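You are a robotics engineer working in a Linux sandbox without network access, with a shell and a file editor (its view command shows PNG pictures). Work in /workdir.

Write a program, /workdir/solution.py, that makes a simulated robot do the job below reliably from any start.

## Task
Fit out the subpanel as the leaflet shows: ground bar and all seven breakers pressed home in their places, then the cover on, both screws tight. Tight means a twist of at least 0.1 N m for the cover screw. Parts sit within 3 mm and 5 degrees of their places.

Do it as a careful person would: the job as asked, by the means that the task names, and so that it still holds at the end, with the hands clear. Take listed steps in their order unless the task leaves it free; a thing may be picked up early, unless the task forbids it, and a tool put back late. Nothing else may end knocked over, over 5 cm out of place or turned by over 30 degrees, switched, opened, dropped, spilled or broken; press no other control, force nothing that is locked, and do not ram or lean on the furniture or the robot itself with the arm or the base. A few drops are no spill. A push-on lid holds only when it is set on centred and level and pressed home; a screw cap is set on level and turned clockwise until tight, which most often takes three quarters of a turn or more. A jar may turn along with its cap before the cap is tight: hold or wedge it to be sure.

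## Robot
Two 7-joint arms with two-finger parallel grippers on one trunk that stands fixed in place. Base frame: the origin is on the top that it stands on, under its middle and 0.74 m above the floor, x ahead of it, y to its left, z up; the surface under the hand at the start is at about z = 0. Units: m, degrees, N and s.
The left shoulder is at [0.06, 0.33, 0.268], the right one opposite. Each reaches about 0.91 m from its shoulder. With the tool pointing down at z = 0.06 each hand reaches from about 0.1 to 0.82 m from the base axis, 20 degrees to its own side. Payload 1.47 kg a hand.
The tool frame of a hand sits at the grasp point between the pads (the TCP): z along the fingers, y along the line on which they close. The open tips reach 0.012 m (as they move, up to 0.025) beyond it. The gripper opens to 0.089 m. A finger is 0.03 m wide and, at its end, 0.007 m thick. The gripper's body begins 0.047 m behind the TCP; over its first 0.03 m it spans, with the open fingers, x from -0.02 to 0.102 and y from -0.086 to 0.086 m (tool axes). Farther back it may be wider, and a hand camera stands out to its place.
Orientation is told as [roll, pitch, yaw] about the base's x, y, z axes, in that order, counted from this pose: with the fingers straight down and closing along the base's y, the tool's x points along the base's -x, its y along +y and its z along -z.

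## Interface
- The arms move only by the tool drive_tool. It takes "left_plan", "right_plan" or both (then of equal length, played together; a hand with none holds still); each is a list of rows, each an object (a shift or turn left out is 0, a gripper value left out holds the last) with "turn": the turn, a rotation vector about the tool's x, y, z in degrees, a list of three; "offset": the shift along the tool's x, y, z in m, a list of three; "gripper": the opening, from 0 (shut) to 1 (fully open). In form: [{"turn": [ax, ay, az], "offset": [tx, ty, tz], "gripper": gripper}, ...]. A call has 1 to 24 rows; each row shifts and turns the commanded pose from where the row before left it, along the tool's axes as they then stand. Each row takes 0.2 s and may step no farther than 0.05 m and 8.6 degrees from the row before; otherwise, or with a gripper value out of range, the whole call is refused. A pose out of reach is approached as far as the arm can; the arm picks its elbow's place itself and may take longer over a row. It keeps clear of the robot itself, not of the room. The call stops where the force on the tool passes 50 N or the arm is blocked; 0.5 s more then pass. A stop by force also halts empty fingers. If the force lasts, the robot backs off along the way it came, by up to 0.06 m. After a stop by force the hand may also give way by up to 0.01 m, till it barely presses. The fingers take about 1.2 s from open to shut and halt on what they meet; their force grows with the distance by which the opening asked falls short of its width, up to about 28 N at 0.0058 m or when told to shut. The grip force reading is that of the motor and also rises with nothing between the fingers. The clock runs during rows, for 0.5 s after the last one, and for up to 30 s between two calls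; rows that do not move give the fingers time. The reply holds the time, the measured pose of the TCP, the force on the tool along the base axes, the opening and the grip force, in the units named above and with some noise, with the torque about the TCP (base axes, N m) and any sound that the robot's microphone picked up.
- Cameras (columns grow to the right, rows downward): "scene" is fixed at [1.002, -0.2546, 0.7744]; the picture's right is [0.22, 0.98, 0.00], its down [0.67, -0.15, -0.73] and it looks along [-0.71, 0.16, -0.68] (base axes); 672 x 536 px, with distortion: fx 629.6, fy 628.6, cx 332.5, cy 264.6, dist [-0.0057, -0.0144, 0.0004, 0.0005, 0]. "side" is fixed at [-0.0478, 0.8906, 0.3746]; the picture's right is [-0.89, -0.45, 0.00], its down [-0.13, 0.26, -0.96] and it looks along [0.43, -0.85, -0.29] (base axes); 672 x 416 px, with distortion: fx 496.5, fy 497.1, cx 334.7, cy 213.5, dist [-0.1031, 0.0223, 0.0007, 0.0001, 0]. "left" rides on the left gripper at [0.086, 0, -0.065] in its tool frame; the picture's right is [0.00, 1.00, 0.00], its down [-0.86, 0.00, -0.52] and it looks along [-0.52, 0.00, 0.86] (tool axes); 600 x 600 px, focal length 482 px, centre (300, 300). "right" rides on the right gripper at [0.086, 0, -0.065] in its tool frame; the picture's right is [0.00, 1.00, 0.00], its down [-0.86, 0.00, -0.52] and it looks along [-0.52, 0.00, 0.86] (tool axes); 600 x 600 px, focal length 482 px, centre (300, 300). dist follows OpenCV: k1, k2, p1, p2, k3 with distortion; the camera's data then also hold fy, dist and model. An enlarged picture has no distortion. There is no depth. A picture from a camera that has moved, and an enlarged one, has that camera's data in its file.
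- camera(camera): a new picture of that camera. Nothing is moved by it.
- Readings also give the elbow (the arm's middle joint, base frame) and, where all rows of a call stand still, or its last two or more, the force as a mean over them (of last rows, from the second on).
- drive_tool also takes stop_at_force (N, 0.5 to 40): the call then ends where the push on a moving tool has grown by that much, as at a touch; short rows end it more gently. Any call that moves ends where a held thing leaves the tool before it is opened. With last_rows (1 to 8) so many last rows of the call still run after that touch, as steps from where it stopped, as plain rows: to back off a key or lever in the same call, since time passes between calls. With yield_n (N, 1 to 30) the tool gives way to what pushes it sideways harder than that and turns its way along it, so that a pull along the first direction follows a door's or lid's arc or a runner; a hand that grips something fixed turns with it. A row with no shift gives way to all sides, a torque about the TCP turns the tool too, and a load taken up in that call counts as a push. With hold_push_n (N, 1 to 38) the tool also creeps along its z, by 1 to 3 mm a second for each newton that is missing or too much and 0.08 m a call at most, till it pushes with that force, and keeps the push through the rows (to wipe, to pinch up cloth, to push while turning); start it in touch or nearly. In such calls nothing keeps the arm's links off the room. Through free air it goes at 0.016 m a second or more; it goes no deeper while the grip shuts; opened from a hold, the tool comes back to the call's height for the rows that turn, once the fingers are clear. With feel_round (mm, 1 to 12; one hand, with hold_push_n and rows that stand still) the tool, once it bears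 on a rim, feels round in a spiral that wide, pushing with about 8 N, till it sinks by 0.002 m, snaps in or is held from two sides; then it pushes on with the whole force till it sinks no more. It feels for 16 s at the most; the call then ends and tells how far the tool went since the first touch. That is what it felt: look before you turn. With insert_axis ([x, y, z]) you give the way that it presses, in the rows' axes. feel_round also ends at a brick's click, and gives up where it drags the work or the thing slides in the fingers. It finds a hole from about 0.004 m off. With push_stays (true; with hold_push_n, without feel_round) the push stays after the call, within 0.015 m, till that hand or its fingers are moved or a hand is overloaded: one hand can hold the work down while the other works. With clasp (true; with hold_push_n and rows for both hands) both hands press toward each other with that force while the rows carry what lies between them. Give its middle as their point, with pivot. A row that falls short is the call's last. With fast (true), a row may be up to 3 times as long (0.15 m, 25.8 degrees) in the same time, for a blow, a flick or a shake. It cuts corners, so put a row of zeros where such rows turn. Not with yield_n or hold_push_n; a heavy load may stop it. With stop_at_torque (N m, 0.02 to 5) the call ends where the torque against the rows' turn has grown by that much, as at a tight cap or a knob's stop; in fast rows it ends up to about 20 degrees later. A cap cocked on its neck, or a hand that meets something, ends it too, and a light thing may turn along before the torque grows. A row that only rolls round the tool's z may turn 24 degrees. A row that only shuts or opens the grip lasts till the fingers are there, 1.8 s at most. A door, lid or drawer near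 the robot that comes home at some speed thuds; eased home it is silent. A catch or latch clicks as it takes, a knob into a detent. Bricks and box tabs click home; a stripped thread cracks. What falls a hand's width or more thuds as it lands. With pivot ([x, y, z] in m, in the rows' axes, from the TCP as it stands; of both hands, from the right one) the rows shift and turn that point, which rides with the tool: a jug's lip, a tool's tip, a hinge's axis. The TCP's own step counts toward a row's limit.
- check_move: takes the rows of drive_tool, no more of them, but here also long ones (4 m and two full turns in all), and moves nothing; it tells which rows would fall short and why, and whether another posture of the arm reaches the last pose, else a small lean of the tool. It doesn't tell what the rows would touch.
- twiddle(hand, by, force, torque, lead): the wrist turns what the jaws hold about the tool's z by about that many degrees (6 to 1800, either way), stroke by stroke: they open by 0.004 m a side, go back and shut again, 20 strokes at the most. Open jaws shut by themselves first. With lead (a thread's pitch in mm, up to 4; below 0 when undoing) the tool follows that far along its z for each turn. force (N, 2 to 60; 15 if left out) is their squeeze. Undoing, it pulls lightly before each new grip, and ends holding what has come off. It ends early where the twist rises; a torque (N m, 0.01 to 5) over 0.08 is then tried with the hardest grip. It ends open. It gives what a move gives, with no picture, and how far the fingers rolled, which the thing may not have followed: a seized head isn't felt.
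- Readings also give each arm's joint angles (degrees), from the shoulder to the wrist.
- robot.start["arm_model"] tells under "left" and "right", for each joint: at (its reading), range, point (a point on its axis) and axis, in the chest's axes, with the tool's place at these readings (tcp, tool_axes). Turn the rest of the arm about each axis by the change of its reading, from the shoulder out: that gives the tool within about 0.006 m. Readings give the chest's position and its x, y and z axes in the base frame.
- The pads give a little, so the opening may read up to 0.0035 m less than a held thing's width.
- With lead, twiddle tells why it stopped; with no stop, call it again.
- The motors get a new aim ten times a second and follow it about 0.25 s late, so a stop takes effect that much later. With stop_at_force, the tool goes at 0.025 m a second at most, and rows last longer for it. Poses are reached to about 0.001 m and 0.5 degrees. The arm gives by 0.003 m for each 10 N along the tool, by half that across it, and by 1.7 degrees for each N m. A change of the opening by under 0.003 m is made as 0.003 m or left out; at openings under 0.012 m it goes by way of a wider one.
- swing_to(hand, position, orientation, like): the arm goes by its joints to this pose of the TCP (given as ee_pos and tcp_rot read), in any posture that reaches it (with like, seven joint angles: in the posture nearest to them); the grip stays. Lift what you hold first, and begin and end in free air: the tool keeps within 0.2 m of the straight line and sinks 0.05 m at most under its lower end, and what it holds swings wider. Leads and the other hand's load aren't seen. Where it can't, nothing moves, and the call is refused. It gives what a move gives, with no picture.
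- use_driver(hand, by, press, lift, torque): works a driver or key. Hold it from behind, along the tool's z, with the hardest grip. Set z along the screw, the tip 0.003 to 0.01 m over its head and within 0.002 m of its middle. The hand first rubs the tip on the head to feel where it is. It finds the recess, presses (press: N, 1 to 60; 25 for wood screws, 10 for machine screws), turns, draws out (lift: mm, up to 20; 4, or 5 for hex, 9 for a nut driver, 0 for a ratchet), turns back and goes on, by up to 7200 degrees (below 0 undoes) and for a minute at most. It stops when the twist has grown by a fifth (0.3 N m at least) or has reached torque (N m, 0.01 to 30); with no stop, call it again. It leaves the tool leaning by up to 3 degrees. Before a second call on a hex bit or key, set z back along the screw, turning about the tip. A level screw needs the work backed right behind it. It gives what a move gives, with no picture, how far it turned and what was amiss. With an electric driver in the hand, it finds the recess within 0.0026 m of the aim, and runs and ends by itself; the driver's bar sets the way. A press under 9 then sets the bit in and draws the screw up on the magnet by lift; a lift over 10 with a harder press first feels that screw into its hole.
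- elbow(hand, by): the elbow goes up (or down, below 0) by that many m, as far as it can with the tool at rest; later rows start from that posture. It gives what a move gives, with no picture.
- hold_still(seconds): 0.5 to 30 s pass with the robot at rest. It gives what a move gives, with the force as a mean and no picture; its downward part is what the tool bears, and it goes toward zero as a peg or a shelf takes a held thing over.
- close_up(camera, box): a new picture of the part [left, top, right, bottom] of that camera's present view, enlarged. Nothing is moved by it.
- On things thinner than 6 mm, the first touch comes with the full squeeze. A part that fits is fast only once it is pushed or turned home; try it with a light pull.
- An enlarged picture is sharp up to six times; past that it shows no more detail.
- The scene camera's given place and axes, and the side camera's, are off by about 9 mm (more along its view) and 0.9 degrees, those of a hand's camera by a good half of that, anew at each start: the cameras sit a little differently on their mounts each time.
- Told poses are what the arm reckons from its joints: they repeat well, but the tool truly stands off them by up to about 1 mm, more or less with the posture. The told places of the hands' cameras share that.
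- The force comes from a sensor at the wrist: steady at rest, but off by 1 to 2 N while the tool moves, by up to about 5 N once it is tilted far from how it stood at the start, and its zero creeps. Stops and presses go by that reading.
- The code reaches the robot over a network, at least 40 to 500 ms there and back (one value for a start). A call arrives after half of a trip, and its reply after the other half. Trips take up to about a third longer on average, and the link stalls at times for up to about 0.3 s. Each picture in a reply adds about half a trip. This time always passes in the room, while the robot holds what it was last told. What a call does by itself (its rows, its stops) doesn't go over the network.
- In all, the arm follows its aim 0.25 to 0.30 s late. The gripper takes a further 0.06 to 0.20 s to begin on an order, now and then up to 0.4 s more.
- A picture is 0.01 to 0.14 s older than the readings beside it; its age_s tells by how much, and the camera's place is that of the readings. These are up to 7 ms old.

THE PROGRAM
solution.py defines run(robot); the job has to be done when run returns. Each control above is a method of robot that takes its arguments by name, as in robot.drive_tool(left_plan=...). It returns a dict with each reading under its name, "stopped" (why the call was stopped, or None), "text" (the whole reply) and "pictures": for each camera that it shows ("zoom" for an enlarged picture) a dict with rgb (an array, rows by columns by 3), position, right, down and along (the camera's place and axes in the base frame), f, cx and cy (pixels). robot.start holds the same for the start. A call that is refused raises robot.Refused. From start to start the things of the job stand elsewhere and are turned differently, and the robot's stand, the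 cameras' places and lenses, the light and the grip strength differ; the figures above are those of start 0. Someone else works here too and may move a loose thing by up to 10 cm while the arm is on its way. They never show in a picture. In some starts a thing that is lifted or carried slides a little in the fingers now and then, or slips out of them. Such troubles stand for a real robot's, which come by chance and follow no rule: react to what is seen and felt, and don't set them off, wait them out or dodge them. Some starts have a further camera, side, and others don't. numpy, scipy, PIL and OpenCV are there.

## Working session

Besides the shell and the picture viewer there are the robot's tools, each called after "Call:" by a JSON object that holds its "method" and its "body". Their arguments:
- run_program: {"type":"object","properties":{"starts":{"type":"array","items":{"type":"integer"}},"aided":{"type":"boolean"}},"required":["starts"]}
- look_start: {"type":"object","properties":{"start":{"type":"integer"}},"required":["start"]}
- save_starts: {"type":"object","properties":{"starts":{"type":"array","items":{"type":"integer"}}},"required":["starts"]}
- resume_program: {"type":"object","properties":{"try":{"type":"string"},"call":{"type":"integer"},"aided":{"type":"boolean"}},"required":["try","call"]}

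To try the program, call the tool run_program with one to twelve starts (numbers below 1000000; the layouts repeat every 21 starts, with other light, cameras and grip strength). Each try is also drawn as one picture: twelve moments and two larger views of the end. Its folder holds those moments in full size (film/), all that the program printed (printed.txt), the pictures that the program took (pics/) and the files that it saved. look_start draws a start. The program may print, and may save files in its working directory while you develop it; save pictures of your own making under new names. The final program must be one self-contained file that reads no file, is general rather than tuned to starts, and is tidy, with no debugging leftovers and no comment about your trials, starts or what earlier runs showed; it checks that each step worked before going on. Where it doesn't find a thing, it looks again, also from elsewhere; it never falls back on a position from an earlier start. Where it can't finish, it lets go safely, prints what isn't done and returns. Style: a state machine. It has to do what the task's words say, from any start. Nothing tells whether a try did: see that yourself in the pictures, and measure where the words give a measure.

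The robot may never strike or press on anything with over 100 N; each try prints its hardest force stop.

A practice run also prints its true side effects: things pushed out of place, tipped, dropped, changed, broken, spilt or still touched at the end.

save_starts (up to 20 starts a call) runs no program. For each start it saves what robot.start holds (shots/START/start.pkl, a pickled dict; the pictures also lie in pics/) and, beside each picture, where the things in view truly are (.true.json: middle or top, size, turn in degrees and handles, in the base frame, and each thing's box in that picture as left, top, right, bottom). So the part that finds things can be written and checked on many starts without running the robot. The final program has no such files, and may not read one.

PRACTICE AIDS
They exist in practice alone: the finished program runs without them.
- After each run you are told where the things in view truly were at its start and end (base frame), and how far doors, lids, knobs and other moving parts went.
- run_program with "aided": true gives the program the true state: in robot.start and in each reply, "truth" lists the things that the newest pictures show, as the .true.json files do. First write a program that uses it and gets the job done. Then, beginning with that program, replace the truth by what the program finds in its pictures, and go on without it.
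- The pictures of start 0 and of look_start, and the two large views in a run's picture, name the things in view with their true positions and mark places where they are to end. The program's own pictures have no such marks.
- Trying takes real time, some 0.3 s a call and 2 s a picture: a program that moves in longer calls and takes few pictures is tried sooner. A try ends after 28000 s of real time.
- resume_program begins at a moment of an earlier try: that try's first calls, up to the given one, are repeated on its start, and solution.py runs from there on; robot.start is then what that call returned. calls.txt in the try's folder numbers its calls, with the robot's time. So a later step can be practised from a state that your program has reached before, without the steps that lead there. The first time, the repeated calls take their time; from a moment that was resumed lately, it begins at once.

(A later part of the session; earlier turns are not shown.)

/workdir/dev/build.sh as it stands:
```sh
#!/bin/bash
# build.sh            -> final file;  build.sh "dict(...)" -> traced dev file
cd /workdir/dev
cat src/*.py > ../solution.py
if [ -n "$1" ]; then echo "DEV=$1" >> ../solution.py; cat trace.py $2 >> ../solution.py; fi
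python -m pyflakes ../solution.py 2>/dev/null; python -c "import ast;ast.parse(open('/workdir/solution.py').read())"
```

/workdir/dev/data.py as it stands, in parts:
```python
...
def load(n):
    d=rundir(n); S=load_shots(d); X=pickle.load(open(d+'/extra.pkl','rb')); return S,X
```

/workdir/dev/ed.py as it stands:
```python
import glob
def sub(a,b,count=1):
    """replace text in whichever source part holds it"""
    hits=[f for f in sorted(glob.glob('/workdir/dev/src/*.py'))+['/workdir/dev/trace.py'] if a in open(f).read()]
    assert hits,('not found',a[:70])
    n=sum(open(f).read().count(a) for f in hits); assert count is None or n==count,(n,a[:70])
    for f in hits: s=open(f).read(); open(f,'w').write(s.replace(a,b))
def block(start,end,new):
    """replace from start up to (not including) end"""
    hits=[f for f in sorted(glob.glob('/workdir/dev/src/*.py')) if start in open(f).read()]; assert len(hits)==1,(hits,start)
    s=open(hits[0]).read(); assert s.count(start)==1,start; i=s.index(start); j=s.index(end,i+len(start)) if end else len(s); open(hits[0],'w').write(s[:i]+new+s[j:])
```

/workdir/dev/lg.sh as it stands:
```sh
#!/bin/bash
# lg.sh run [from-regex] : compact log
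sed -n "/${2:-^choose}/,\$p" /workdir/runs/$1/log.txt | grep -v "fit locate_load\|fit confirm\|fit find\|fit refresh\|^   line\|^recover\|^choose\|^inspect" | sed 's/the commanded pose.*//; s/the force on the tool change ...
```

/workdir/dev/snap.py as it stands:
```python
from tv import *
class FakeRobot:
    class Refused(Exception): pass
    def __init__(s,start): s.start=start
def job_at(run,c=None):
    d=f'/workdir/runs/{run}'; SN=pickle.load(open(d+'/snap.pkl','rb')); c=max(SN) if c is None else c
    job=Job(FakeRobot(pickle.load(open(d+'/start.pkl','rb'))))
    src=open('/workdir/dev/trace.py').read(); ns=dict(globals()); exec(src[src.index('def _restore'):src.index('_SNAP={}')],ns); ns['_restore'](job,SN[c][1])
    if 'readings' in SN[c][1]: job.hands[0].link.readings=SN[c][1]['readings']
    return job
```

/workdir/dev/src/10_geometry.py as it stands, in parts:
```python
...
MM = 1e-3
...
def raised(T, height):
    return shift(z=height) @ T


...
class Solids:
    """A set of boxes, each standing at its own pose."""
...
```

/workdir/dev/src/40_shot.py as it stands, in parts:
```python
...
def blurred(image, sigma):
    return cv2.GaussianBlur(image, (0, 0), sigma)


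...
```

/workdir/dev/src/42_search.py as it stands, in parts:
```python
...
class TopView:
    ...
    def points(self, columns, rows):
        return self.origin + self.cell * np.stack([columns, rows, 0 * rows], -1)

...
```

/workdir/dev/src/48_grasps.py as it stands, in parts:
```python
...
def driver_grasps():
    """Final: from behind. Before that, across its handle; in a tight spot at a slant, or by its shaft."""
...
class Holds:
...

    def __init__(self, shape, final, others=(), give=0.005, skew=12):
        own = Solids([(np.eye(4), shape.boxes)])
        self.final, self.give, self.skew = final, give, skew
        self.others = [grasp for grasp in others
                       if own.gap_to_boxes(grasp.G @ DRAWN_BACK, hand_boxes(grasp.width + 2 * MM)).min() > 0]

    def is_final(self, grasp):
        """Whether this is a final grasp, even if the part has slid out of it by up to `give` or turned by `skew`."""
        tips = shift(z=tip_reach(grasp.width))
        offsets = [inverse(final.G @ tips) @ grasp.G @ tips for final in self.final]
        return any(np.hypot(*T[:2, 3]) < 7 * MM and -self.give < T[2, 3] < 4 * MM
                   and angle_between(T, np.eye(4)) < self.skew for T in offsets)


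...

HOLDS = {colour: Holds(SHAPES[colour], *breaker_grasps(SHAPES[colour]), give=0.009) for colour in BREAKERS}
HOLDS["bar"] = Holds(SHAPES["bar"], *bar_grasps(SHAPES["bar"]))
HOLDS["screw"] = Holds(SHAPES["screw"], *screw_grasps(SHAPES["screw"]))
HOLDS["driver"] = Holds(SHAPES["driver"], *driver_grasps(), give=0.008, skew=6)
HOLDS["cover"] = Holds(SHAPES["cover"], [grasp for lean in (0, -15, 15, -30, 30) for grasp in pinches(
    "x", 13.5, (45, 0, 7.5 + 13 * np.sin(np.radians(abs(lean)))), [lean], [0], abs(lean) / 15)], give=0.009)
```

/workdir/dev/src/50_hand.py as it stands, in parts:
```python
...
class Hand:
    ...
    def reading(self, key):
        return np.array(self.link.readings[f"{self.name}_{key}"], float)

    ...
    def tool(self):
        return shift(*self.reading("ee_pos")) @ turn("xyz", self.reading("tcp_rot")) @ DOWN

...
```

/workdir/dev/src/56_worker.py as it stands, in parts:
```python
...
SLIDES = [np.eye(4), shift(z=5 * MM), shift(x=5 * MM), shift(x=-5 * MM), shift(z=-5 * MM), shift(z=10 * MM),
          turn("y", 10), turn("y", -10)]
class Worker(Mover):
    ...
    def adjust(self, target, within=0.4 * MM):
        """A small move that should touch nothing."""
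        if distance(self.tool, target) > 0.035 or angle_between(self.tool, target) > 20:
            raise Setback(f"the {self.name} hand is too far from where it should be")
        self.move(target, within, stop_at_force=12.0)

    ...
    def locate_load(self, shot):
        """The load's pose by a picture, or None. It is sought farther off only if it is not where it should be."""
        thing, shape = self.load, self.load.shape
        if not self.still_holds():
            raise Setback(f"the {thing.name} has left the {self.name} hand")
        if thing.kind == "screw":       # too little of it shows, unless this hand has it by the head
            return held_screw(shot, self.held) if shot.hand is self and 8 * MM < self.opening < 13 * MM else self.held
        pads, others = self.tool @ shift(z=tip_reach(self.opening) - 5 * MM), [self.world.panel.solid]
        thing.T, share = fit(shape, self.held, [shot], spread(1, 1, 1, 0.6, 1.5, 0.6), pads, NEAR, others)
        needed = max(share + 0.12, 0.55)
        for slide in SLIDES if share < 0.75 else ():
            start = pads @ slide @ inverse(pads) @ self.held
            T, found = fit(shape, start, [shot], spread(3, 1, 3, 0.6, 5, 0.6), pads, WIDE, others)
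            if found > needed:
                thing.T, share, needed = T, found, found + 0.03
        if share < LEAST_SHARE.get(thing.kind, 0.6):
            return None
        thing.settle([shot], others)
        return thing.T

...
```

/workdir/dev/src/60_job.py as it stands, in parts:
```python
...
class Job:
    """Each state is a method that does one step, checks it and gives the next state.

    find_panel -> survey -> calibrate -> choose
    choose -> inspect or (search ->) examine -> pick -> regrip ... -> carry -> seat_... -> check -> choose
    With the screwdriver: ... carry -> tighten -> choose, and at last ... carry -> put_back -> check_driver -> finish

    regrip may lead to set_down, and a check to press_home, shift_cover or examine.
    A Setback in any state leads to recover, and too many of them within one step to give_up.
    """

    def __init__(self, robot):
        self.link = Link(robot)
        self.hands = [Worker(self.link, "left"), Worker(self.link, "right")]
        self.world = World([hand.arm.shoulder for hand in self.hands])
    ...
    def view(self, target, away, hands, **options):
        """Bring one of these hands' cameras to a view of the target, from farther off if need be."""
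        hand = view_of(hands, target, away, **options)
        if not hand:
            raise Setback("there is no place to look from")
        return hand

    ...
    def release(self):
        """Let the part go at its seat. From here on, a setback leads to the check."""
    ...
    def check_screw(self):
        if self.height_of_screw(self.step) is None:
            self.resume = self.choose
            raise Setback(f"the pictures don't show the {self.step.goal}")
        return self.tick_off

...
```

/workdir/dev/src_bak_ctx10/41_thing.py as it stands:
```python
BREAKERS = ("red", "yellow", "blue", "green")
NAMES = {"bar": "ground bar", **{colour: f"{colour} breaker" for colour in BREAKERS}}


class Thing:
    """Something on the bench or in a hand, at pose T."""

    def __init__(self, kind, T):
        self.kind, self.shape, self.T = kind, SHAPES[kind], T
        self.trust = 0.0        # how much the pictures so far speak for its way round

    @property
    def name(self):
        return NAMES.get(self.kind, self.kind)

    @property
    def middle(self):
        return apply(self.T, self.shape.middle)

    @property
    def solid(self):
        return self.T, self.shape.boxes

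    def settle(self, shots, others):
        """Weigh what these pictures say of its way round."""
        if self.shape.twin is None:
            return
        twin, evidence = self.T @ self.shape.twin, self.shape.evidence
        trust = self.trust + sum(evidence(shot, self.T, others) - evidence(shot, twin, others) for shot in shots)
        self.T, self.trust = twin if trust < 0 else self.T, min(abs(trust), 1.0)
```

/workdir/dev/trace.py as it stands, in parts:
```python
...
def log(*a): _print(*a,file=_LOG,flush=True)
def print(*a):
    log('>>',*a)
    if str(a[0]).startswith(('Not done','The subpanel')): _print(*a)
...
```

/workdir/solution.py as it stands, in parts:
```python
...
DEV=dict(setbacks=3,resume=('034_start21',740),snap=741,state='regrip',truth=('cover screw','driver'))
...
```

```bash
cd /workdir; ls runs | tail -8; dev/lg.sh 039_start21 "." | grep -v "^stroke\|^   feel\|stop_at_force" | cut -c1-170 | head -120
```

```text
032_start21
033_start21
034_start21
035_start21
036_start21
037_start21
038_start21
039_start21
regrip call 740 t 1286
   locate_load left by left d[0.7 0.1 0.1] a1.3 trust 0.0
   locate_load left by left d[ 0.   0.2 -0.1] a0.1 trust 0.0
   locate_load left by right d[-4.5 -0.7  7.2] a1.0 trust 0.0
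>> Setback: the right hand has missed the screwdriver and closed to 26 mm.
regrip call 754 t 1308
   locate_load left by left d[ 4.   0.7 -6. ] a0.9 trust 0.0
carry call 755 t 1308
   locate_load left by left d[ 0.3 -0.1 -0.2] a0.1 trust 0.0
   fit panel_in panel+ pic758 share 0.87 d[0.6 0.5 1.2] a0.3
find_tip call 761 t 1318
   locate_load left by left d[-0.1 -0.  -0.1] a0.1 trust 0.0
   fit panel_in panel+ pic763 share 0.85 d[0.4 0.6 0.9] a0.2
   sound load in tool [ -4.7   1.  181.5] r[179.4  -2.3  -0. ]
   drive_screw False h [ 0.2 -0.2  6.1] q7 -136 F[-2.   0.1  7.8] M[0.1, 0.1, -0.02]
   drive_screw False h [ 0.8 -1.4  5.1] q7 -148 F[-2.1  0.6  9.1] M[0.18, 0.15, -0.04]
   drive_screw False h [ 0.1 -0.4  4.2] q7 -148 F[-1.8  0.4  9.6] M[0.21, -0.01, -0.03]
   drive_screw False h [ 0.5 -0.6  3.6] q7 -147 F[-1.8  0.2  9.6] M[0.23, 0.03, -0.02]
   drive_screw False h [ 0.9 -0.5  2.7] q7 -147 F[-0.8  0.3  7.6] M[0.28, -0.06, -0.02]
   drive_screw False h [ 0.6 -0.5  1.6] q7 -146 F[-2.2 -0.1  9.3] M[0.1, 0.16, -0.03]
   drive_screw False h [-0.1 -0.1  0.9] q7 -146 F[-1.3  0.6  9.5] M[0.22, 0.15, -0.05]
   drive_screw False h [ 0.  -0.5  0.2] q7 -146 F[-0.8  1.2  9.6] M[0.34, -0.02, -0.02]
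   [831]  left {'hold_push_n': 10.0, 'stop_at_torque': 0.2} ['stopped in row 10 (left hand): the torque grew by the amount asked; 
   drive_screw True h [ 1.2 -0.8  0.2] q7 67 F[-0.6 -0.7  0.6] M[0.06, -0.04, -0.02]
check_twist call 831 t 1480
   [832]  left {'hold_push_n': 10.0, 'stop_at_torque': 0.2} ['stopped in row 5 (left hand): the torque grew by the amount asked; 
   drive_screw True h [ 1.2 -0.6  0.1] q7 62 F[-0.5 -0.6  0.8] M[0.06, -0.02, -0.01]
tick_off call 833 t 1483
>> Done: near screw tight.
regrip call 833 t 1483
   locate_load left by left d[-0.7 -0.2 -0.1] a0.5 trust 0.0
   locate_load left by left d[ 0.2  0.2 -0.4] a0.1 trust 0.0
   locate_load left by right d[-0.3 -0.5  1.8] a1.2 trust 0.0
   close_on right driver 30.0/32.0 at [ 395.4 -203.2  208.4] lean 76 G [-19.1  -3.  124.9] r[   0.  -54. -171.] F[0.3 0.9 1.4]
regrip call 845 t 1502
   locate_load right by right d[-0.3  0.7 -0.9] a0.8 trust 0.0
   locate_load right by right d[-0.2 -0.   0.2] a0.0 trust 0.0
   locate_load right by left d[0.1 0.1 1.6] a0.4 trust 0.0
   close_on left driver 33.1/32.0 at [416.  -90.3 258.3] lean 65 G [  0.    0.  185.7] r[180.   0.   0.] F[-1.  -0.8  0.6]
regrip call 858 t 1522
   locate_load left by left d[ 0.5 -1.  -0.5] a0.4 trust 0.0
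carry call 859 t 1522
   locate_load left by left d[ 0.1 -0.1  0.1] a0.2 trust 0.0
   fit panel_in panel+ pic862 share 0.82 d[-0.   0.1  0.1] a0.3
find_tip call 865 t 1534
   locate_load left by left d[ 0.2  0.  -0.2] a0.0 trust 0.0
   fit panel_in panel+ pic866 share 0.79 d[ 0.1  0.6 -0.1] a0.3
   sound load in tool [  0.8  -1.8 185.5] r[-179.6    0.2   -0. ]
   drive_screw False h [ 0.4 -2.1  6.1] q7 -134 F[-1.4 -1.3  8.9] M[-0.03, 0.05, 0.0]
   drive_screw False h [ 0.6 -2.8  5.2] q7 -144 F[-0.6 -0.2  7.6] M[0.15, -0.12, 0.0]
   drive_screw False h [ 0.3 -2.7  4.1] q7 -145 F[-1.  -0.1  7.8] M[0.11, 0.05, 0.0]
   drive_screw False h [ 0.2 -3.6  3.5] q7 -145 F[-1.7 -1.3  8.2] M[-0.13, 0.03, 0.0]
   drive_screw False h [-0.7 -2.8  2.5] q7 -144 F[-1.5  0.2 10.2] M[0.29, 0.12, 0.0]
   drive_screw False h [-1.  -1.9  1.7] q7 -145 F[-2.2  0.  10.3] M[0.2, 0.29, -0.01]
   drive_screw False h [-1.6 -0.6  1. ] q7 -145 F[-1.3  0.6  9. ] M[0.27, 0.14, 0.0]
   drive_screw False h [-1.8 -0.3 -0.2] q7 -145 F[-1.7 -0.1  9.4] M[0.25, 0.23, 0.14]
   [934]  left {'hold_push_n': 10.0, 'stop_at_torque': 0.2} ['stopped in row 5 (left hand): the torque grew by the amount asked; 
   drive_screw True h [-0.9  0.2 -0.1] q7 106 F[-0.3 -0.4  1. ] M[0.06, -0.02, -0.02]
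check_twist call 934 t 1695
   [935]  left {'hold_push_n': 10.0, 'stop_at_torque': 0.2} ['stopped in row 5 (left hand): the torque grew by the amount asked; 
   drive_screw True h [-0.8  0.3  0.2] q7 101 F[-0.5 -0.7  0.8] M[0.07, 0.01, 0.0]
tick_off call 936 t 1698
>> Done: far screw tight.
regrip call 936 t 1698
   locate_load left by left d[-0.5  0.3 -0.8] a0.0 trust 0.0
   locate_load left by left d[-0.1  0.2 -0.2] a0.1 trust 0.0
   locate_load left by right d[-1.7 -1.   1.3] a0.9 trust 0.0
   close_on right driver 32.8/32.0 at [ 336.3 -214.6  246.8] lean 54 G [-15.4   2.4 140. ] r[180.   86.4 171. ] F[0.8 1.  0.5]
regrip call 948 t 1717
   locate_load right by right d[ 0.8 -0.3  0. ] a0.5 trust 0.0
carry call 949 t 1717
   locate_load right by right d[0.3 0.1 0.3] a0.1 trust 0.0
   fit panel_in panel+ pic953 share 0.85 d[-0.2 -0.6  0.6] a0.1
put_back call 956 t 1732
   locate_load right by right d[ 0.2 -0.1  0. ] a0.2 trust 0.0
   fit panel_in panel+ pic957 share 0.00 d[0. 0. 0.] a0.0
check_driver call 961 t 1738
tick_off call 965 t 1743
>> Done: screwdriver back in its place.
finish call 965 t 1743
>> The subpanel is fitted out.
```

```bash
cd /workdir; sed -n 1,32p runs/039_start21/log.txt | cut -c1-170; cat dev/mv.py | head -50
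```

```text
regrip call 740 t 1286 cpu 2
   fit locate_load driver pic741 share 0.80 d[ 0.2 -0.7 -0. ] a1.3
   locate_load left by left d[0.7 0.1 0.1] a1.3 trust 0.0
   fit locate_load driver pic747 share 0.70 d[0.1 0.2 0. ] a0.1
   fit locate_load driver pic747 share 0.71 d[ 0.4 -0.4 -0.5] a0.1
   fit locate_load driver pic747 share 0.71 d[0.3 1.1 2.5] a0.1
   fit locate_load driver pic747 share 0.70 d[ 3.9 -2.9  1.9] a0.1
   fit locate_load driver pic747 share 0.70 d[-3.1  2.2 -2.9] a0.1
   fit locate_load driver pic747 share 0.70 d[ 0.8 -2.4 -4. ] a0.1
   fit locate_load driver pic747 share 0.61 d[0.9 1.  4. ] a0.2
   fit locate_load driver pic747 share 0.41 d[ 3.4 -1.4  2. ] a0.4
   fit locate_load driver pic747 share 0.45 d[-2.3 -0.6 -4.4] a2.2
   locate_load left by left d[ 0.   0.2 -0.1] a0.1 trust 0.0
   fit locate_load driver pic748 share 0.65 d[ 0.   0.3 -0.8] a1.0
   fit locate_load driver pic748 share 0.84 d[ 3.7 -6.7 -3.6] a1.0
   fit locate_load driver pic748 share 0.84 d[ 3.2 -4.5  0.4] a0.9
   fit locate_load driver pic748 share 0.84 d[ 7.2 -9.1 -1.1] a0.9
   fit locate_load driver pic748 share 0.81 d[ 0.3 -4.3 -6. ] a1.0
   fit locate_load driver pic748 share 0.71 d[ 3.9 -8.2 -7. ] a1.1
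   fit locate_load driver pic748 share 0.82 d[ 2.7 -2.   4.3] a0.9
   fit locate_load driver pic748 share 0.81 d[ 11.1 -12.2   0.7] a9.1
   fit locate_load driver pic748 share 0.31 d[-0.1 -2.7 -7.5] a7.2
   locate_load left by right d[-4.5 -0.7  7.2] a1.0 trust 0.0
   line right left [ 0.7  0.7 -0.1] a0.3
   line right left [ 0.4 -1.2  0.4] a0.2
   line right left [-0.9  0.7  0.3] a0.4
   feel right left [-0.9  0.7  0.3] a0.4 F[1.1 0.5 0.1]
>> Setback: the right hand has missed the screwdriver and closed to 26 mm.
recover call 753 t 1307 cpu 3
   line right left [ 0.7  0.1 -0.4] a0.1
regrip call 754 t 1308 cpu 3
   fit locate_load driver pic755 share 0.57 d[-0.8  1.7 -0.2] a0.5
"""mv.py run:call[:k] ... pictures with the k-th (default best) fit"""
from tv import *
ims=[]; labs=[]
for a in sys.argv[1:]:
    run,c,*k=a.split(':'); run=glob.glob(f'/workdir/runs/{run}*' if '_' not in run else f'/workdir/runs/{run}')[0].split('/')[-1]
    get,S,F=traced(run); s,fs=get(int(c)); fs=[f for f in fs if f[1] in SHAPES and f[1]!='panel']
    sel=[] if k==['raw'] or not fs else [fs[int(k[0]) if k else -1]]
    im=overlay(s,[(SHAPES[f[1]],f[3]) for f in sel],900/s.size[0],0.6); ims.append(im); labs.append(a)
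n=len(ims); cols=min(n,3) if n<=6 else 4; sheet(ims,cols=cols,size={1:900,2:750,3:560,4:420}[cols],items=labs)
```

```bash
cd /workdir; cat dev/src/40_shot.py dev/src/41_thing.py
```

```text
# ------------------------------------------------------------------------------------------------
# Pictures, and the fitting of known shapes to their edges
# ------------------------------------------------------------------------------------------------

def blurred(image, sigma):
    return cv2.GaussianBlur(image, (0, 0), sigma)


class Shot:
    """One picture of a hand camera, with the pose of the hand that took it."""

    def __init__(self, picture, hand, tcp, opening, arms=()):
        told = Rotation.from_matrix(np.array([picture["right"], picture["down"], picture["along"]]).T)
        self.hand = hand
        self.tool = pose(told.as_matrix() @ CAMERA_MOUNT[:3, :3].T, tcp)
        self.rgb = np.asarray(picture["rgb"])
        self.focal = float(picture["f"])
        self.centre = np.array([picture["cx"], picture["cy"]], float)
        self.size = np.array(self.rgb.shape[1::-1])
        margin = np.array([[-1.5 * MM], [1.5 * MM]])
        self.robot = Solids([(self.tool, finger_boxes(opening)[:6] + margin), *arms])

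    def soft(self):
        return blurred(np.sqrt(self.rgb.astype(np.float32) + 4), 0.8)

    def level(self):
        return np.log(blurred(self.rgb.astype(np.float32), 1.0) + 10)

    @property
    def bright(self):
        return self.level[..., 1].copy()

    def cool(self):
        """Blue over red: high on grey things and low on wood, in light and in shade alike."""
        return self.level[..., 2] - self.level[..., 0]

    def inky(self):
        """High on dark plastic. Shade makes wood darker but also warmer, which cancels here."""
        return 2 * self.cool - self.bright

    @property
    def camera(self):
        return self.tool @ self.hand.mount

    def project(self, points):
        camera = self.camera
        local = (np.asarray(points) - camera[:3, 3]) @ camera[:3, :3]
        return local[..., :2] / np.maximum(local[..., 2:], 1e-3) * self.focal + self.centre

    def rays(self, pixels):
        flat = (np.asarray(pixels, float) - self.centre) / self.focal
        return np.concatenate([flat, np.ones_like(flat[..., :1])], -1) @ self.camera[:3, :3].T

    def on_level(self, pixels, height):
        """Where the rays through these pixels meet the level plane at this height."""
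        eye, rays = self.camera[:3, 3], self.rays(pixels)
        return eye + rays * ((height - eye[2]) / np.minimum(rays[..., 2:], -0.02))

    def at(self, image, points):
        """The values of one of this picture's images at points in space."""
        return sample(image, self.project(points)[None])[0]

    def inside(self, pixels, border=0.0):
        return ((pixels > border) & (pixels < self.size - border)).all(-1)

    def sees(self, points, blockers=None, border=4.0):
        eye = self.camera[:3, 3]
        seen = self.inside(self.project(points), border) & ~self.robot.hide(points, eye)
        return seen if blockers is None else seen & ~blockers.hide(points, eye)


def sample(image, pixels):
    """Bilinear samples of an image at an array of pixel positions (rows by columns by 2)."""
    grid = (pixels - 0.5).astype(np.float32)
    return cv2.remap(image, grid[..., 0], grid[..., 1], cv2.INTER_LINEAR, borderMode=cv2.BORDER_REPLICATE)


class Edges:
    """The picture edges found near the visible marks of a shape at pose T.

    For each mark: `point` in the base frame, `miss` in pixels, and `slope`, by which the miss
    shrinks when the point moves.
    """

    def __init__(self, shot, shape, T, radius, blockers):
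        marks = shape.marks_from(apply(inverse(T), shot.camera[:3, 3]))
        points = apply(T, marks[:, :3])
        seen = shot.sees(points, blockers, radius + 2)
        points, marks = points[seen], marks[seen]
        self.visible = len(points)
        self.point, self.slope, self.miss = np.zeros((0, 3)), np.zeros((0, 3)), np.zeros(0)
        if not self.visible:
            return
        pixel = shot.project(points)
        moves = np.stack([(shot.project(points + 1e-5 * axis) - pixel) / 1e-5 for axis in np.eye(3)], -1)
        along = np.einsum("nij,nj->ni", moves, marks[:, 3:6] @ T[:3, :3].T)
        along /= np.maximum(np.linalg.norm(along, axis=1, keepdims=True), 1e-9)
        across = along[:, ::-1] * (-1, 1)
        slope = np.einsum("ni,nij->nj", across, moves)
        sign = np.sign(np.einsum("ni,ni->n", slope, marks[:, 6:9] @ T[:3, :3].T))

        steps = np.arange(-radius - 1.0, radius + 1.01, 0.5)
        line = pixel[:, None] + steps[None, :, None] * across[:, None]
        profile = sum(sample(shot.soft, line + side * along[:, None]) for side in (-2, -1, 0, 1, 2)) / 5
        change = profile[:, 2:] - profile[:, :-2]
        strength = np.linalg.norm(change, axis=2) * (sign[:, None] * change.sum(2) >= 0)
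        left, middle, right = strength[:, :-2], strength[:, 1:-1], strength[:, 2:]
        steps = steps[2:-2]
        peaks = np.where((middle >= left) & (middle > right) & (middle > 0.22), np.sqrt(middle), 0)
        best = (peaks * np.exp(-0.4 * (steps / radius) ** 2)).argmax(1)
        rows = np.arange(len(best))
        found = peaks[rows, best] > 0
        a, b, c = left[rows, best], middle[rows, best], right[rows, best]
        miss = steps[best] + 0.25 * (a - c) / np.minimum(a - 2 * b + c, -1e-6)
        self.point, self.slope, self.miss = points[found], slope[found], miss[found]

    def rows(self, frame):
        """How each miss shrinks under a small step (shift, turn) of the shape in this frame."""
        slope = self.slope @ frame[:3, :3]
        return np.hstack([slope, np.cross(apply(inverse(frame), self.point), slope)])


def robust_step(rows, miss, so_far, sigma, scale):
    """The step that best explains the misses, given a prior of `sigma` on the whole step."""
    step, weight = np.zeros(len(sigma)), np.ones(len(miss))
    for width in (3.0, 2.0, 1.4, 1.0, 1.0):
        weight = 1 / (1 + ((miss - rows @ step) / (width * scale)) ** 2) ** 2
        weight /= max(scale, 1.0) ** 2
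        normal = rows.T @ (rows * weight[:, None]) + np.diag(1 / sigma ** 2)
        step = np.linalg.solve(normal, rows.T @ (weight * miss) - so_far / sigma ** 2)
    return step


def spread(x, y, z, roll, pitch, yaw):
    """A prior on a step, from mm and degrees."""
    return np.r_[np.array([x, y, z]) * MM, np.radians([roll, pitch, yaw])]


LYING = spread(20, 20, 0.05, 0.02, 0.02, 20)


NEAR, WIDE = (6, 4, 2.5, 2), (13, 9, 6, 4, 2.5, 2)


def fit(shape, T, shots, sigma=LYING, frame=None, radii=WIDE[1:], others=()):
    """Refine a pose by the edges. Gives the pose and the share of visible marks that lie on an edge.

    The edges are sought within each of `radii` in turn: in pixels, or in quarter mm where that is more.
    """
    frame = shift(*apply(T, shape.middle)) if frame is None else frame
    unit = max([1.0] + [shot.focal * 0.25 * MM / distance(shot.camera, frame) for shot in shots])
    so_far, share = np.zeros(6), 0.0
    for radius in radii:
        blockers = Solids([(T, shape.boxes), *others])
        edges = [Edges(shot, shape, T, radius * unit, blockers) for shot in shots]
        miss = np.concatenate([e.miss for e in edges]) / unit
        if len(miss) < 8:
            return T, 0.0
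        rows = np.vstack([e.rows(frame) for e in edges]) / unit
        step = robust_step(rows, miss, so_far, sigma, max(radius / 3, 0.7))
        so_far += step
        T = frame @ nudge(step) @ inverse(frame) @ T
        share = np.sum(np.abs(miss - rows @ step) < 1.2) / sum(e.visible for e in edges)
    return T, float(share)


def best_fit(shape, poses, shots, others):
    """The fit, from one of these resting poses, that edges and colours bear out best."""
    radii = (16, 13, *WIDE) if shape.radius > 0.1 else WIDE[1:]
    fits = [fit(shape, T, shots, radii=radii, others=others) for T in poses]
    return max(fits, key=lambda found: found[1] + 0.3 * sum(shape.evidence(shot, found[0], others) for shot in shots))


def panel_as_seen(T, shot, others):
    """The panel's pose and share in the picture of a camera whose place may still be off."""
    best = T, 0.0
    for depth in (0, -13, 13):
        for x, y in itertools.product((0, -5, 5, -10, 10), repeat=2):
            start = shift(*((x, y, 0) + depth * shot.camera[:3, 2]) * MM) @ T
            found = fit(SHAPES["panel"], start, [shot], spread(8, 8, 8, 1, 1, 2), radii=(8, 5, 3, 2), others=others)
            best = max(best, found, key=lambda result: result[1])
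        if best[1] > 0.85:
            break
    return best


def calibrate(hand, panel, shots, others=()):
    """Find how the hand's camera truly sits, and where the panel stands, from several views of it."""
    shape = SHAPES["panel"]
    sigma = np.r_[spread(20, 20, 0.3, 0.05, 0.05, 10), spread(6, 6, 6, 1, 1, 1),
                  np.tile(spread(0.1, 0.1, 0.1, 0.01, 0.01, 0.01), len(shots))]
    so_far, share = np.zeros(len(sigma)), 0.0
    # Each view is first fitted freely, so that its edges are matched whatever the mount's error.
    seen = [inverse(shot.camera) @ panel_as_seen(panel, shot, others)[0] for shot in shots]
    for _ in range(3):
        blocks, misses, visible = [], [], 0
        for k, shot in enumerate(shots):
            T = shot.camera @ seen[k]
            edges = Edges(shot, shape, T, 2, Solids([(T, shape.boxes), *others]))
            own = 12 + 6 * k
            expected = shot.camera @ inverse(nudge(so_far[own:own + 6])) @ inverse(shot.camera) @ panel
            moved = apply(expected @ inverse(T), edges.point) - edges.point
            block = np.zeros((len(edges.miss), len(sigma)))
            block[:, :6] = edges.rows(panel)
            block[:, 6:12] = block[:, own:own + 6] = -edges.rows(shot.camera)
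            blocks.append(block)
            misses.append(edges.miss - np.einsum("ni,ni->n", edges.slope, moved))
            visible += edges.visible
        rows, miss = np.vstack(blocks), np.concatenate(misses)
        step = robust_step(rows, miss, so_far, sigma, max(np.median(np.abs(miss)), 0.7))
        so_far += step
        panel, hand.mount = panel @ nudge(step[:6]), hand.mount @ nudge(step[6:12])
        share = np.sum(np.abs(miss - rows @ step) < 1.2) / max(visible, 1)
    return panel, float(share)


BREAKERS = ("red", "yellow", "blue", "green")
NAMES = {"bar": "ground bar", "driver": "screwdriver", **{colour: f"{colour} breaker" for colour in BREAKERS}}


class Thing:
    """Something on the bench or in a hand, at pose T."""

    def __init__(self, kind, T):
        self.kind, self.shape, self.T = kind, SHAPES[kind], T
        self.trust = 0.0        # how much the pictures so far speak for its way round

    @property
    def name(self):
        return NAMES.get(self.kind, self.kind)

    @property
    def middle(self):
        return apply(self.T, self.shape.middle)

    @property
    def solid(self):
        return self.T, self.shape.boxes

    def settle(self, shots, others):
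        """Weigh what these pictures say of its way round."""
        if self.shape.twin is None:
            return
        twin, evidence = self.T @ self.shape.twin, self.shape.evidence
        trust = self.trust + sum(evidence(shot, self.T, others) - evidence(shot, twin, others) for shot in shots)
        self.T, self.trust = twin if trust < 0 else self.T, min(abs(trust), 1.0)
```

```bash
cd /workdir/dev; python mv.py 039_start21:748:0 039_start21:748:1 039_start21:747:0 039_start21:755; grep -n "def driver_shape" -A40 src/20_shapes.py | head -70
```

```text
(no output)
```

View /workdir/v/a.png

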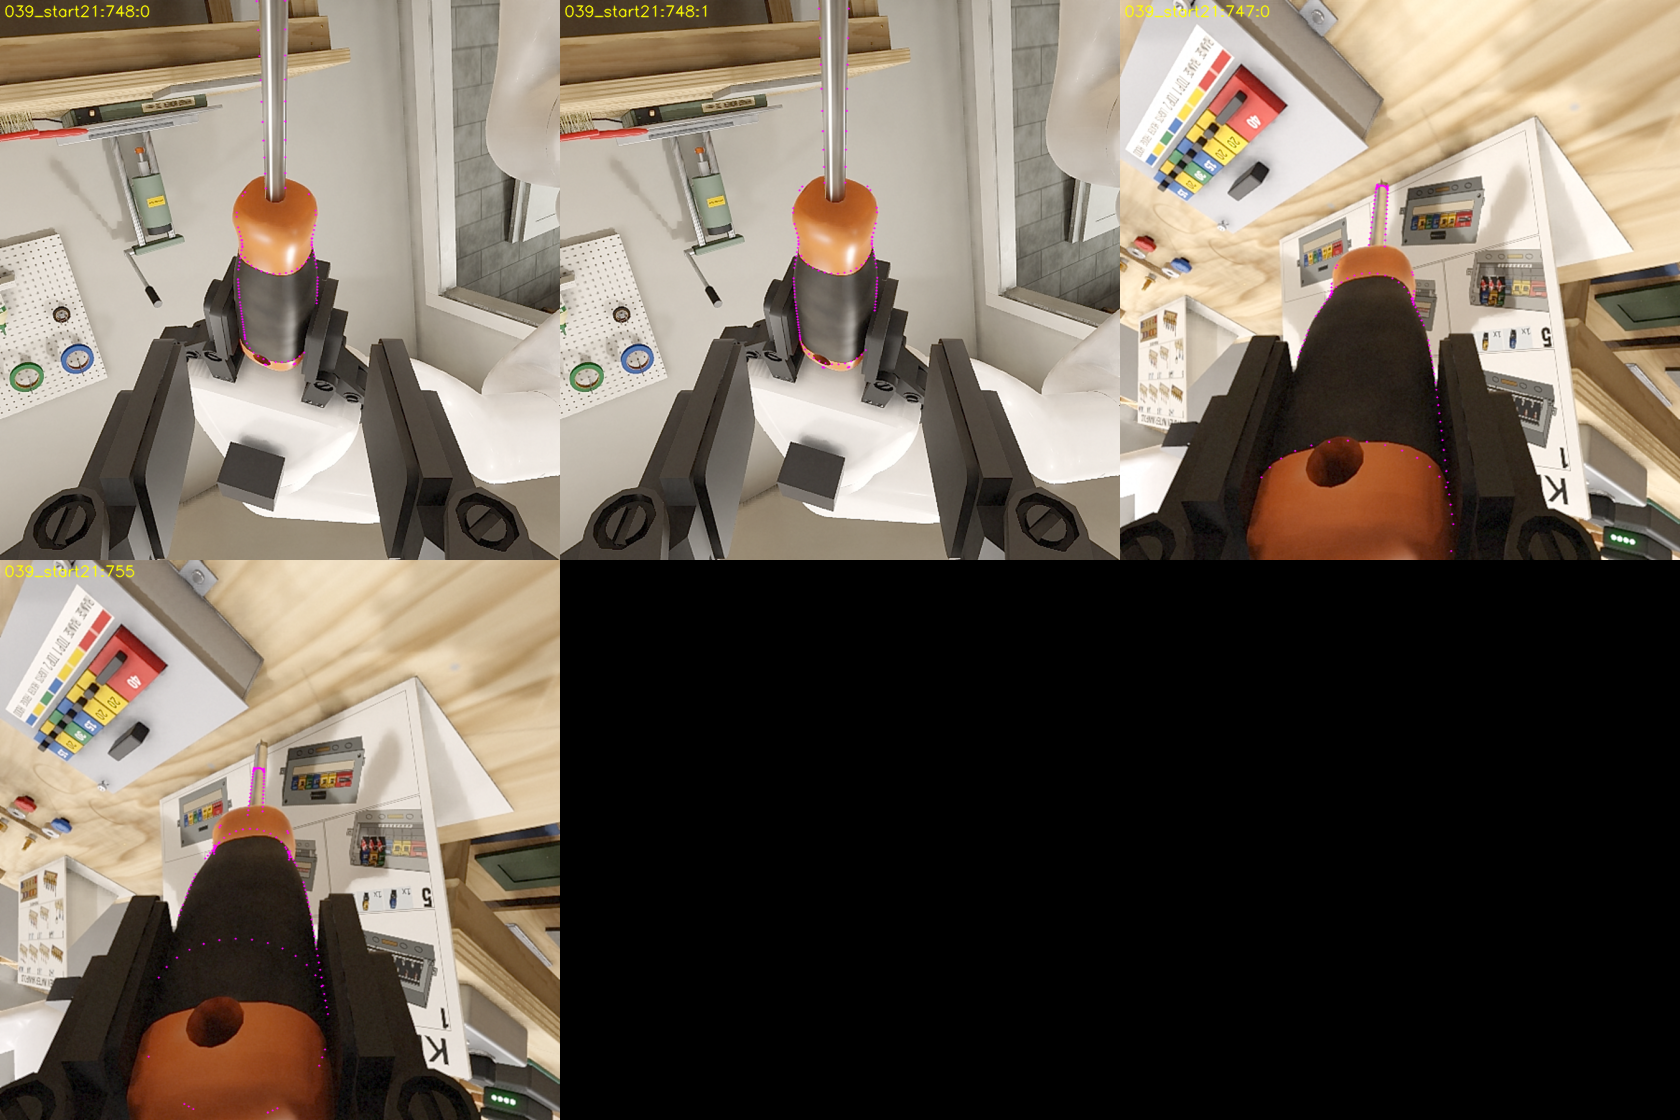

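```bash
cd /workdir; grep -n "def orange_spot" -A22 dev/src/*.py | cut -d- -f3- | cut -c1-200; cat dev/src/45_world.py; dev/lg.sh 029_start25 "^seat_screw" | head -24
```

```text
dev/src/43_hunt.py:70:def orange_spot(shots, area, blockers):
    """The place where these pictures show most of the screwdriver's colour."""
    view = TopView(area, 0.02, 4 * MM)
    laid, seen = np.float32([view.lay(shot, tones_of("driver", shot, 1)[..., 0], blockers) for shot in shots]).swapaxes(0, 1)
    orange = (seen * (laid > 0.5)).sum(0) / np.maximum(seen.sum(0), 1)
    return view.points(*cv2.minMaxLoc(blurred(orange, 3))[3])


def directions(count):
    """Unit vectors spread evenly over the sphere."""
    z, angle = np.linspace(-1, 1, count + 2)[1:-1], np.arange(count) * np.pi * (3 - 5 ** 0.5)
    return np.c_[np.sqrt(1 - z ** 2) * np.cos(angle), np.sqrt(1 - z ** 2) * np.sin(angle), z]


SIGHTS = directions(400)


@functools.cache
def probes_of(kind):
    """A thing's skin, and for each of the SIGHTS the share of each of its points and the edge marks in view."""
    shape, skin = SHAPES[kind], skin_of(kind)
    own, areas, marks = Solids([(np.eye(4), shape.boxes)]), [], []
    for sight in SIGHTS:


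# ------------------------------------------------------------------------------------------------
# What is known of the bench
# ------------------------------------------------------------------------------------------------

def column(radius, low, high):
    """Three boxes that enclose an upright cylinder (mm)."""
    return np.array([box_mm(-a * radius, a * radius, -b * radius, b * radius, low, high)
                     for a, b in ((1, 0.5), (0.5, 1), (0.87, 0.87))])


def slab(height):
    return np.eye(4), [box_mm(-400, 1100, -1400, 1400, -100, height / MM)]


TRUNK = [(np.eye(4), np.vstack([column(50, 0, 75), [box_mm(-110, 85, -30, 30, 70, 125)]])),
         (shift(z=0.1) @ turn("y", -12), column(26, 0, 900))]
ARM_BASE = np.vstack([column(64, 0, 15), column(52, 0, 150), column(44, 150, 340), [box_mm(-105, 0, -35, 35, 0, 75)]])
SHOULDER = column(105, 160, 380)
PATCH = 0.16        # half the width of what is searched at a time


class World:
    def __init__(self, shoulders):
        self.robot = TRUNK + [(shift(*shoulder[:2]), ARM_BASE) for shoulder in shoulders]
        self.panel = self.leaflet = None
        self.loose = []

    def things(self):
        return [thing for thing in (self.panel, self.leaflet) if thing] + self.loose

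    def all_of(self, kind):
        return [thing for thing in self.loose if thing.kind == kind]

    def work_area(self):
        y = self.panel.T[1, 3]
        return np.array([(-0.04, y - 0.5), (0.71, y + 0.55)])

    def over_panel(self, place):
        return (np.abs(apply(inverse(self.panel.T), place)[:2]) < (0.086, 0.139)).all()

    def patches(self, first):
        """The middles of patches that cover the work area, beginning at `first` or else at the panel."""
        low, high = self.work_area() + [[0.13], [-0.13]]
        grid = [np.array((x, y, 0.02)) for x in np.linspace(low[0], high[0], 3) for y in np.linspace(low[1], high[1], 4)]
        first = np.r_[(self.panel.middle if first is None else first)[:2], 0.02]
        return [first] + sorted(grid, key=lambda place: np.linalg.norm(place - first))

    def blockers(self, without=None):
        """What may stand between a camera and the bench."""
        return self.robot + [thing.solid for thing in self.things() if thing is not without]

    def hunt(self, kind, shots, place, reach, without=None, more=()):
        """A search of these pictures for a thing that lies within reach of the place."""
        things = [thing.solid for thing in self.things() if thing is not without]
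        return Hunt(kind, shots, place[:2] + [[-reach], [reach]], self.robot, things + list(more))

    def keep_out(self):
        """Space that belongs to the neighbouring work, or that has not been looked at yet."""
        if self.leaflet is None:
            return [box_mm(0, 1100, -1400, 1400, 0, 150), box_mm(470, 1100, -1400, 1400, 0, 270)]
        y = self.panel.T[1, 3] / MM
        return [box_mm(730, 1100, -1400, y + 280, 0, 250), box_mm(130, 730, -1400, y - 530, 0, 150),
                box_mm(500, 730, -1400, y - 480, 0, 270)]

    def obstacles(self, without=None):
        return [(np.eye(4), self.keep_out())] + self.blockers(without)

seat_screw call 546 t 928
   locate_load left by left d[-0.1 -0.  -0.1] a0.0 trust 0.0
   fit panel_in panel+ pic547 share 0.67 d[-0.3 -0.9 -0.4] a0.1
   [550]  left {'stop_at_force': 3.0} ["stopped in row 8 (left hand): force; 
   feel left left [ 0.1 -0.7 -8.6] a0.3 F[-0.3  0.   1.4]
   [554]  left {'stop_at_force': 3.0} ["stopped in row 6 (left hand): force; 
   feel left left [ 0.1 -0.4 -7.4] a0.3 F[-0.2  0.   0.9]
   feel left left [ 0.8 -0.1 -0.1] a0.4 F[-0.3  0.5  0.9]
   [559]  left {} ['stopped in row 1 (left hand): the force on the tool passed its limit at 91 N (the readings are from after the stop); 
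check_screw call 560 t 944
   fit panel_in panel+ pic563 share 0.89 d[-0.1 -0.9 -0.6] a0.1
   fit panel_in panel+ pic565 share 0.89 d[-0.7 -0.6 -0.8] a0.1
   fit panel_in panel+ pic567 share 0.80 d[ 0.4 -0.2  0.2] a0.1
   height_of_screw 0.0045000000000000005
tick_off call 567 t 955
>> The screw is in the near corner.
examine call 567 t 955
   polish screw pics[569, 571, 573] ok [0.59, 0.63, 3.0] at [474.5 602.3   4.8] tilt 82
pick call 574 t 965
   polish screw pics[577] ok [0.44, 0.6, 1.0] at [474.4 601.1   4.2] tilt 81
   feel left left [ 0.3 -0.4 -0.4] a0.5 F[-0.2 -0.1  0.8]
   close_on left screw 10.4/10.5 at [466.9 586.5  29. ] lean 10 G [-21.6   0.   32. ] r[ 0.  88.7  0. ] F[-0.1 -0.2  0.9]
regrip call 582 t 984
   locate_load left by left d[0.6 0.3 0.5] a0.0 trust 0.0
```

```bash
cd /workdir/dev; cat > e16.py <<'EOF'
from ed import *
sub('''        needed = max(share + 0.12, 0.55)
        for slide in SLIDES if share < 0.75 else ():
''','''        needed = max(share + 0.12, 0.55)
        telling = shot.hand is self or thing.kind != "driver"       # a view from aside leaves the oval handle's distance open
        for slide in SLIDES if share < 0.75 and telling else ():
''')
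sub('''    def __init__(self, shape, final, others=(), give=0.005, skew=12):
        own = Solids([(np.eye(4), shape.boxes)])
        self.final, self.give, self.skew = final, give, skew
''','''    def __init__(self, shape, final, others=(), depths=(-0.005, 0.004), skew=12):
        own = Solids([(np.eye(4), shape.boxes)])
        self.final, self.depths, self.skew = final, depths, skew
''')
sub('''even if the part has slid out of it by up to `give` or turned by `skew`."""''','''even if it is deeper by as much as `depths` allow or turned by `skew`."""''')
sub("-self.give < T[2, 3] < 4 * MM","self.depths[0] < T[2, 3] < self.depths[1]")
sub("SHAPES[colour]), give=0.009)","SHAPES[colour]), (-0.009, 0.004))")
sub("*driver_grasps(), give=0.008, skew=6)","*driver_grasps(), (-0.01, 0.012), 6)")
sub("abs(lean) / 15)], give=0.009)","abs(lean) / 15)], depths=(-0.009, 0.004))")
sub('''    With the screwdriver: ... carry -> tighten -> choose, and at last ... carry -> put_back -> check_driver -> finish
''','''    With the screwdriver: ... carry -> find_tip -> stroke ... -> check_twist -> choose,
    and at last ... carry -> put_back -> check_driver -> choose -> finish
''')
sub('''    """The place where these pictures show most of the screwdriver's colour."""''','''    """The place where these pictures show most of the screwdriver's colour; the middle of the area counts most."""''')
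EOF
python e16.py; grep -n "class TopView" -A28 src/*.py | cut -d- -f3- | cut -c1-170; grep -n "give\b" src/*.py | head; cat exp.py | head -30; sed -n 553,562p ../runs/029_start25/calls.txt | cut -c1-220; grep -rn "orange_spot" *.py | head -3
```

```text
src/42_search.py:5:class TopView:
    """A level grid over an area ([low, high] in x and y), onto which pictures are laid."""

    def __init__(self, area, height, cell):
        self.origin, self.cell = np.r_[area[0], height], cell
        self.size = tuple(np.round((np.asarray(area[1]) - area[0]) / cell).astype(int).tolist())

    def points(self, columns, rows):
        return self.origin + self.cell * np.stack([columns, rows, 0 * rows], -1)

    def lay(self, shot, image, blockers):
        """The image on the grid, and where on it no blocker is in front or behind."""
        camera = shot.camera
        lens = np.array([[shot.focal, 0, shot.centre[0] - 0.5], [0, shot.focal, shot.centre[1] - 0.5], [0, 0, 1]])
        grid = np.array([(self.cell, 0, 0), (0, self.cell, 0), self.origin - camera[:3, 3]]).T
        image = blurred(image, 0.4 * self.cell * shot.focal / max(camera[2, 3] - self.origin[2], 0.1))
        laid = cv2.warpPerspective(image, lens @ camera[:3, :3].T @ grid, self.size,
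                                   flags=cv2.INTER_LINEAR | cv2.WARP_INVERSE_MAP, borderMode=cv2.BORDER_REPLICATE)
        stride = max(4 * MM / self.cell, 1.0)
        probes = self.points(*np.meshgrid(*(np.linspace(0, n - 1, int(n / stride)) for n in self.size)))
        pixels = shot.project(probes)
        seen = shot.inside(pixels, 4)
        seen[seen] = shot.sees(shot.on_level(pixels[seen], 0.5 * MM), blockers)
        return laid, cv2.resize(seen.astype(np.float32), self.size) > 0.9


def screw_outline():
    """Its ends count most, as they tell a screw from a piece of a screwdriver's shaft."""
    corner = np.array([(-12, -2.5), (8, -2.5), (7.7, -5.2), (12, -5.2), (12, 5.2), (7.7, 5.2), (8, 2.5), (-12, 2.5)])
src/43_hunt.py:63:    elif kind == "screw":       # on the grey cover, only its glints give it away

def tell(hand,tip,W,what): log('  ',what,'yaw',round(heading(hand.tool[:3,1]),1),'tip',apply(inverse(W.panel.T)@hand.tool,tip)*1000,'F',hand.reading('wrist_force'),hand.reading('torque').tolist())
def state_x(self):
    hand=self.seating.hand; P=hand.partner; W=self.world; tip=np.array([-3.8,1.3,182.7])*MM
    def roll(deg,n,**o): return hand.drive([{'turn':[0,0,deg]}]*n,pivot=tip.tolist(),**o)
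    tell(hand,tip,W,'start')
    hand.drive([{}]*6,hold_push_n=10.); tell(hand,tip,W,'pushed')
    for limit in (.1,.15,.2,.2):
        roll(1,24,hold_push_n=10.,stop_at_torque=limit); tell(hand,tip,W,f'limit {limit}')
    for k in range(14):
        roll(1.5,2,hold_push_n=10.); tell(hand,tip,W,'step')
        if k in (0,13): P.look(apply(hand.tool,tip),.04); P.look()
    raise KeyboardInterrupt
Job.state_x=state_x
553 937.0 s drive_tool
554 937.9 s drive_tool
555 938.7 s drive_tool
556 941.1 s drive_tool
557 942.0 s drive_tool
558 942.9 s drive_tool
559 944.1 s drive_tool
560 946.0 s drive_tool
561 947.2 s swing_to
562 947.3 s close_up
e13.py:67:            self.last_seen = orange_spot(self.overview.shots, world.work_area(), Solids(world.blockers()))
e13.py:69:sub('''def directions(count):''','''def orange_spot(shots, area, blockers):
w7.py:11:    print(n,c2,orange_spot(shots,W.work_area(),Solids(W.blockers()))*1000,truth[n%21],round(t1,1))
```

```bash
cd /workdir/dev; cat w7.py; python - <<'EOF'
import json,glob
for n in range(21):
    f=glob.glob(f'/workdir/shots/{n}/**/*scene.true.json',recursive=True)[0]; d=json.load(open(f)); d=d if isinstance(d,list) else d.get('things',d)
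    p=[t for t in d if 'subpanel' in t['name'] or 'box' in t['name']]; s=[t for t in d if 'screwdriver' in t['name']]
    g=lambda t:t.get('centre') or t.get('middle') or t.get('top')
    print(n,[ (round(g(x)[0]-g(p[0])[0],2),round(g(x)[1]-g(p[0])[1],2)) for x in s],end='; ')
EOF
```

```text
from snap import *
import time
truth={0:(215,-126),1:(206,143),2:(217,289),4:(172,348),8:(174,249),10:(220,-46),11:(223,-119),17:(147,451)}
yaw={0:-76,1:-60,2:-94,4:-99,8:-94,10:-87,11:-89,17:-92}
for n in (21,22,23,25,29,32,38):
    run=f'029_start{n}'; get,S,F=traced(run); SN=pickle.load(open(f'/workdir/runs/{run}/snap.pkl','rb'))
    c0=min(c for c in SN if SN[c][0]=='survey'); c1=min(c for c in SN if SN[c][0]=='calibrate'); c2=min(c for c in SN if SN[c][0]=='tighten')
    t=time.time(); job=job_at(run,c2); W=job.world; t1=time.time()-t
    shots=[get(s['call'])[0] for s in S if c0<s['call']<=c1]
    for s in shots: s.hand.mount=next(h.mount for h in job.hands if h.name==s.hand.name)
    print(n,c2,orange_spot(shots,W.work_area(),Solids(W.blockers()))*1000,truth[n%21],round(t1,1))
    th=Thing('driver',SHAPES['driver'].resting('+z',*np.array(truth[n%21])*MM,yaw[n%21]+180)); W.loose.append(th)
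    t=time.time(); P=sorted(job.pick_plans(th,[]),key=lambda p:p.cost)
    print('  ',len(P),round(time.time()-t,1),[(p.hand.name,round(p.cost,1),(apply(p.grasp.G,(0,0,tip_reach(.032)))*1000).round().tolist(),round(tilt_of(th.T@p.grasp.G@DOWN)),p.grasp.play) for p in P[:3]], {h.name:[round(g.cost,1) for g in job.handling.finals[h]] for h in job.hands})
0 [(-0.39, -0.09)]; 1 [(0.0, 0.0)]; 2 []; 3 [(-0.41, -0.04)]; 4 []; 5 []; 6 []; 7 [(-0.4, -0.05)]; 8 []; 9 []; 10 [(-0.4, -0.1)]; 11 [(-0.4, -0.06)]; 12 []; 13 [(-0.43, -0.08)]; 14 [(-0.38, -0.1)]; 15 []; 16 [(-0.41, -0.14)]; 17 []; 18 []; 19 [(-0.44, -0.03)]; 20 []; 
```

```bash
cd /workdir/dev; python - <<'EOF'
from ed import *
sub('''    return view.points(*cv2.minMaxLoc(blurred(orange, 3))[3])
''','''    away = np.linalg.norm(view.points(*np.meshgrid(*map(np.arange, view.size)))[..., :2] - area.mean(0), axis=2)
    return view.points(*cv2.minMaxLoc(blurred(orange, 3) * np.exp(-(away / 0.35) ** 2))[3])
''')
EOF
cat > exp.py <<'EOF'

def state_x(self):
    hand=self.seating.hand
    if DEV['rise']: hand.adjust(raised(hand.tool,DEV['rise']*MM),1*MM)
    log('before',hand.tool[:3,3]*1000,hand.reading('wrist_force'))
    hand.way_out=raised(hand.tool,.06)
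    self.release(); self.check_screw()
    raise KeyboardInterrupt
Job.state_x=state_x
EOF
./build.sh; sed -i 's/th=Thing/continue; th=Thing/' w7.py; python w7.py 2>&1 | tail -8; ./build.sh "dict(resume=('029_start25',558),state='state_x',rise=0)" exp.py
```

```text
21 684 [ 212.   -115.75   20.  ] (215, -126) 0.8
22 674 [200.   152.24  20.  ] (206, 143) 0.7
23 691 [224.   380.65  20.  ] (217, 289) 0.6
25 636 [172.   356.08  20.  ] (172, 348) 0.6
29 649 [180.   344.08  20.  ] (174, 249) 0.6
32 635 [ 220.   -104.49   20.  ] (223, -119) 0.8
38 712 [148.   464.48  20.  ] (147, 451) 0.6
```

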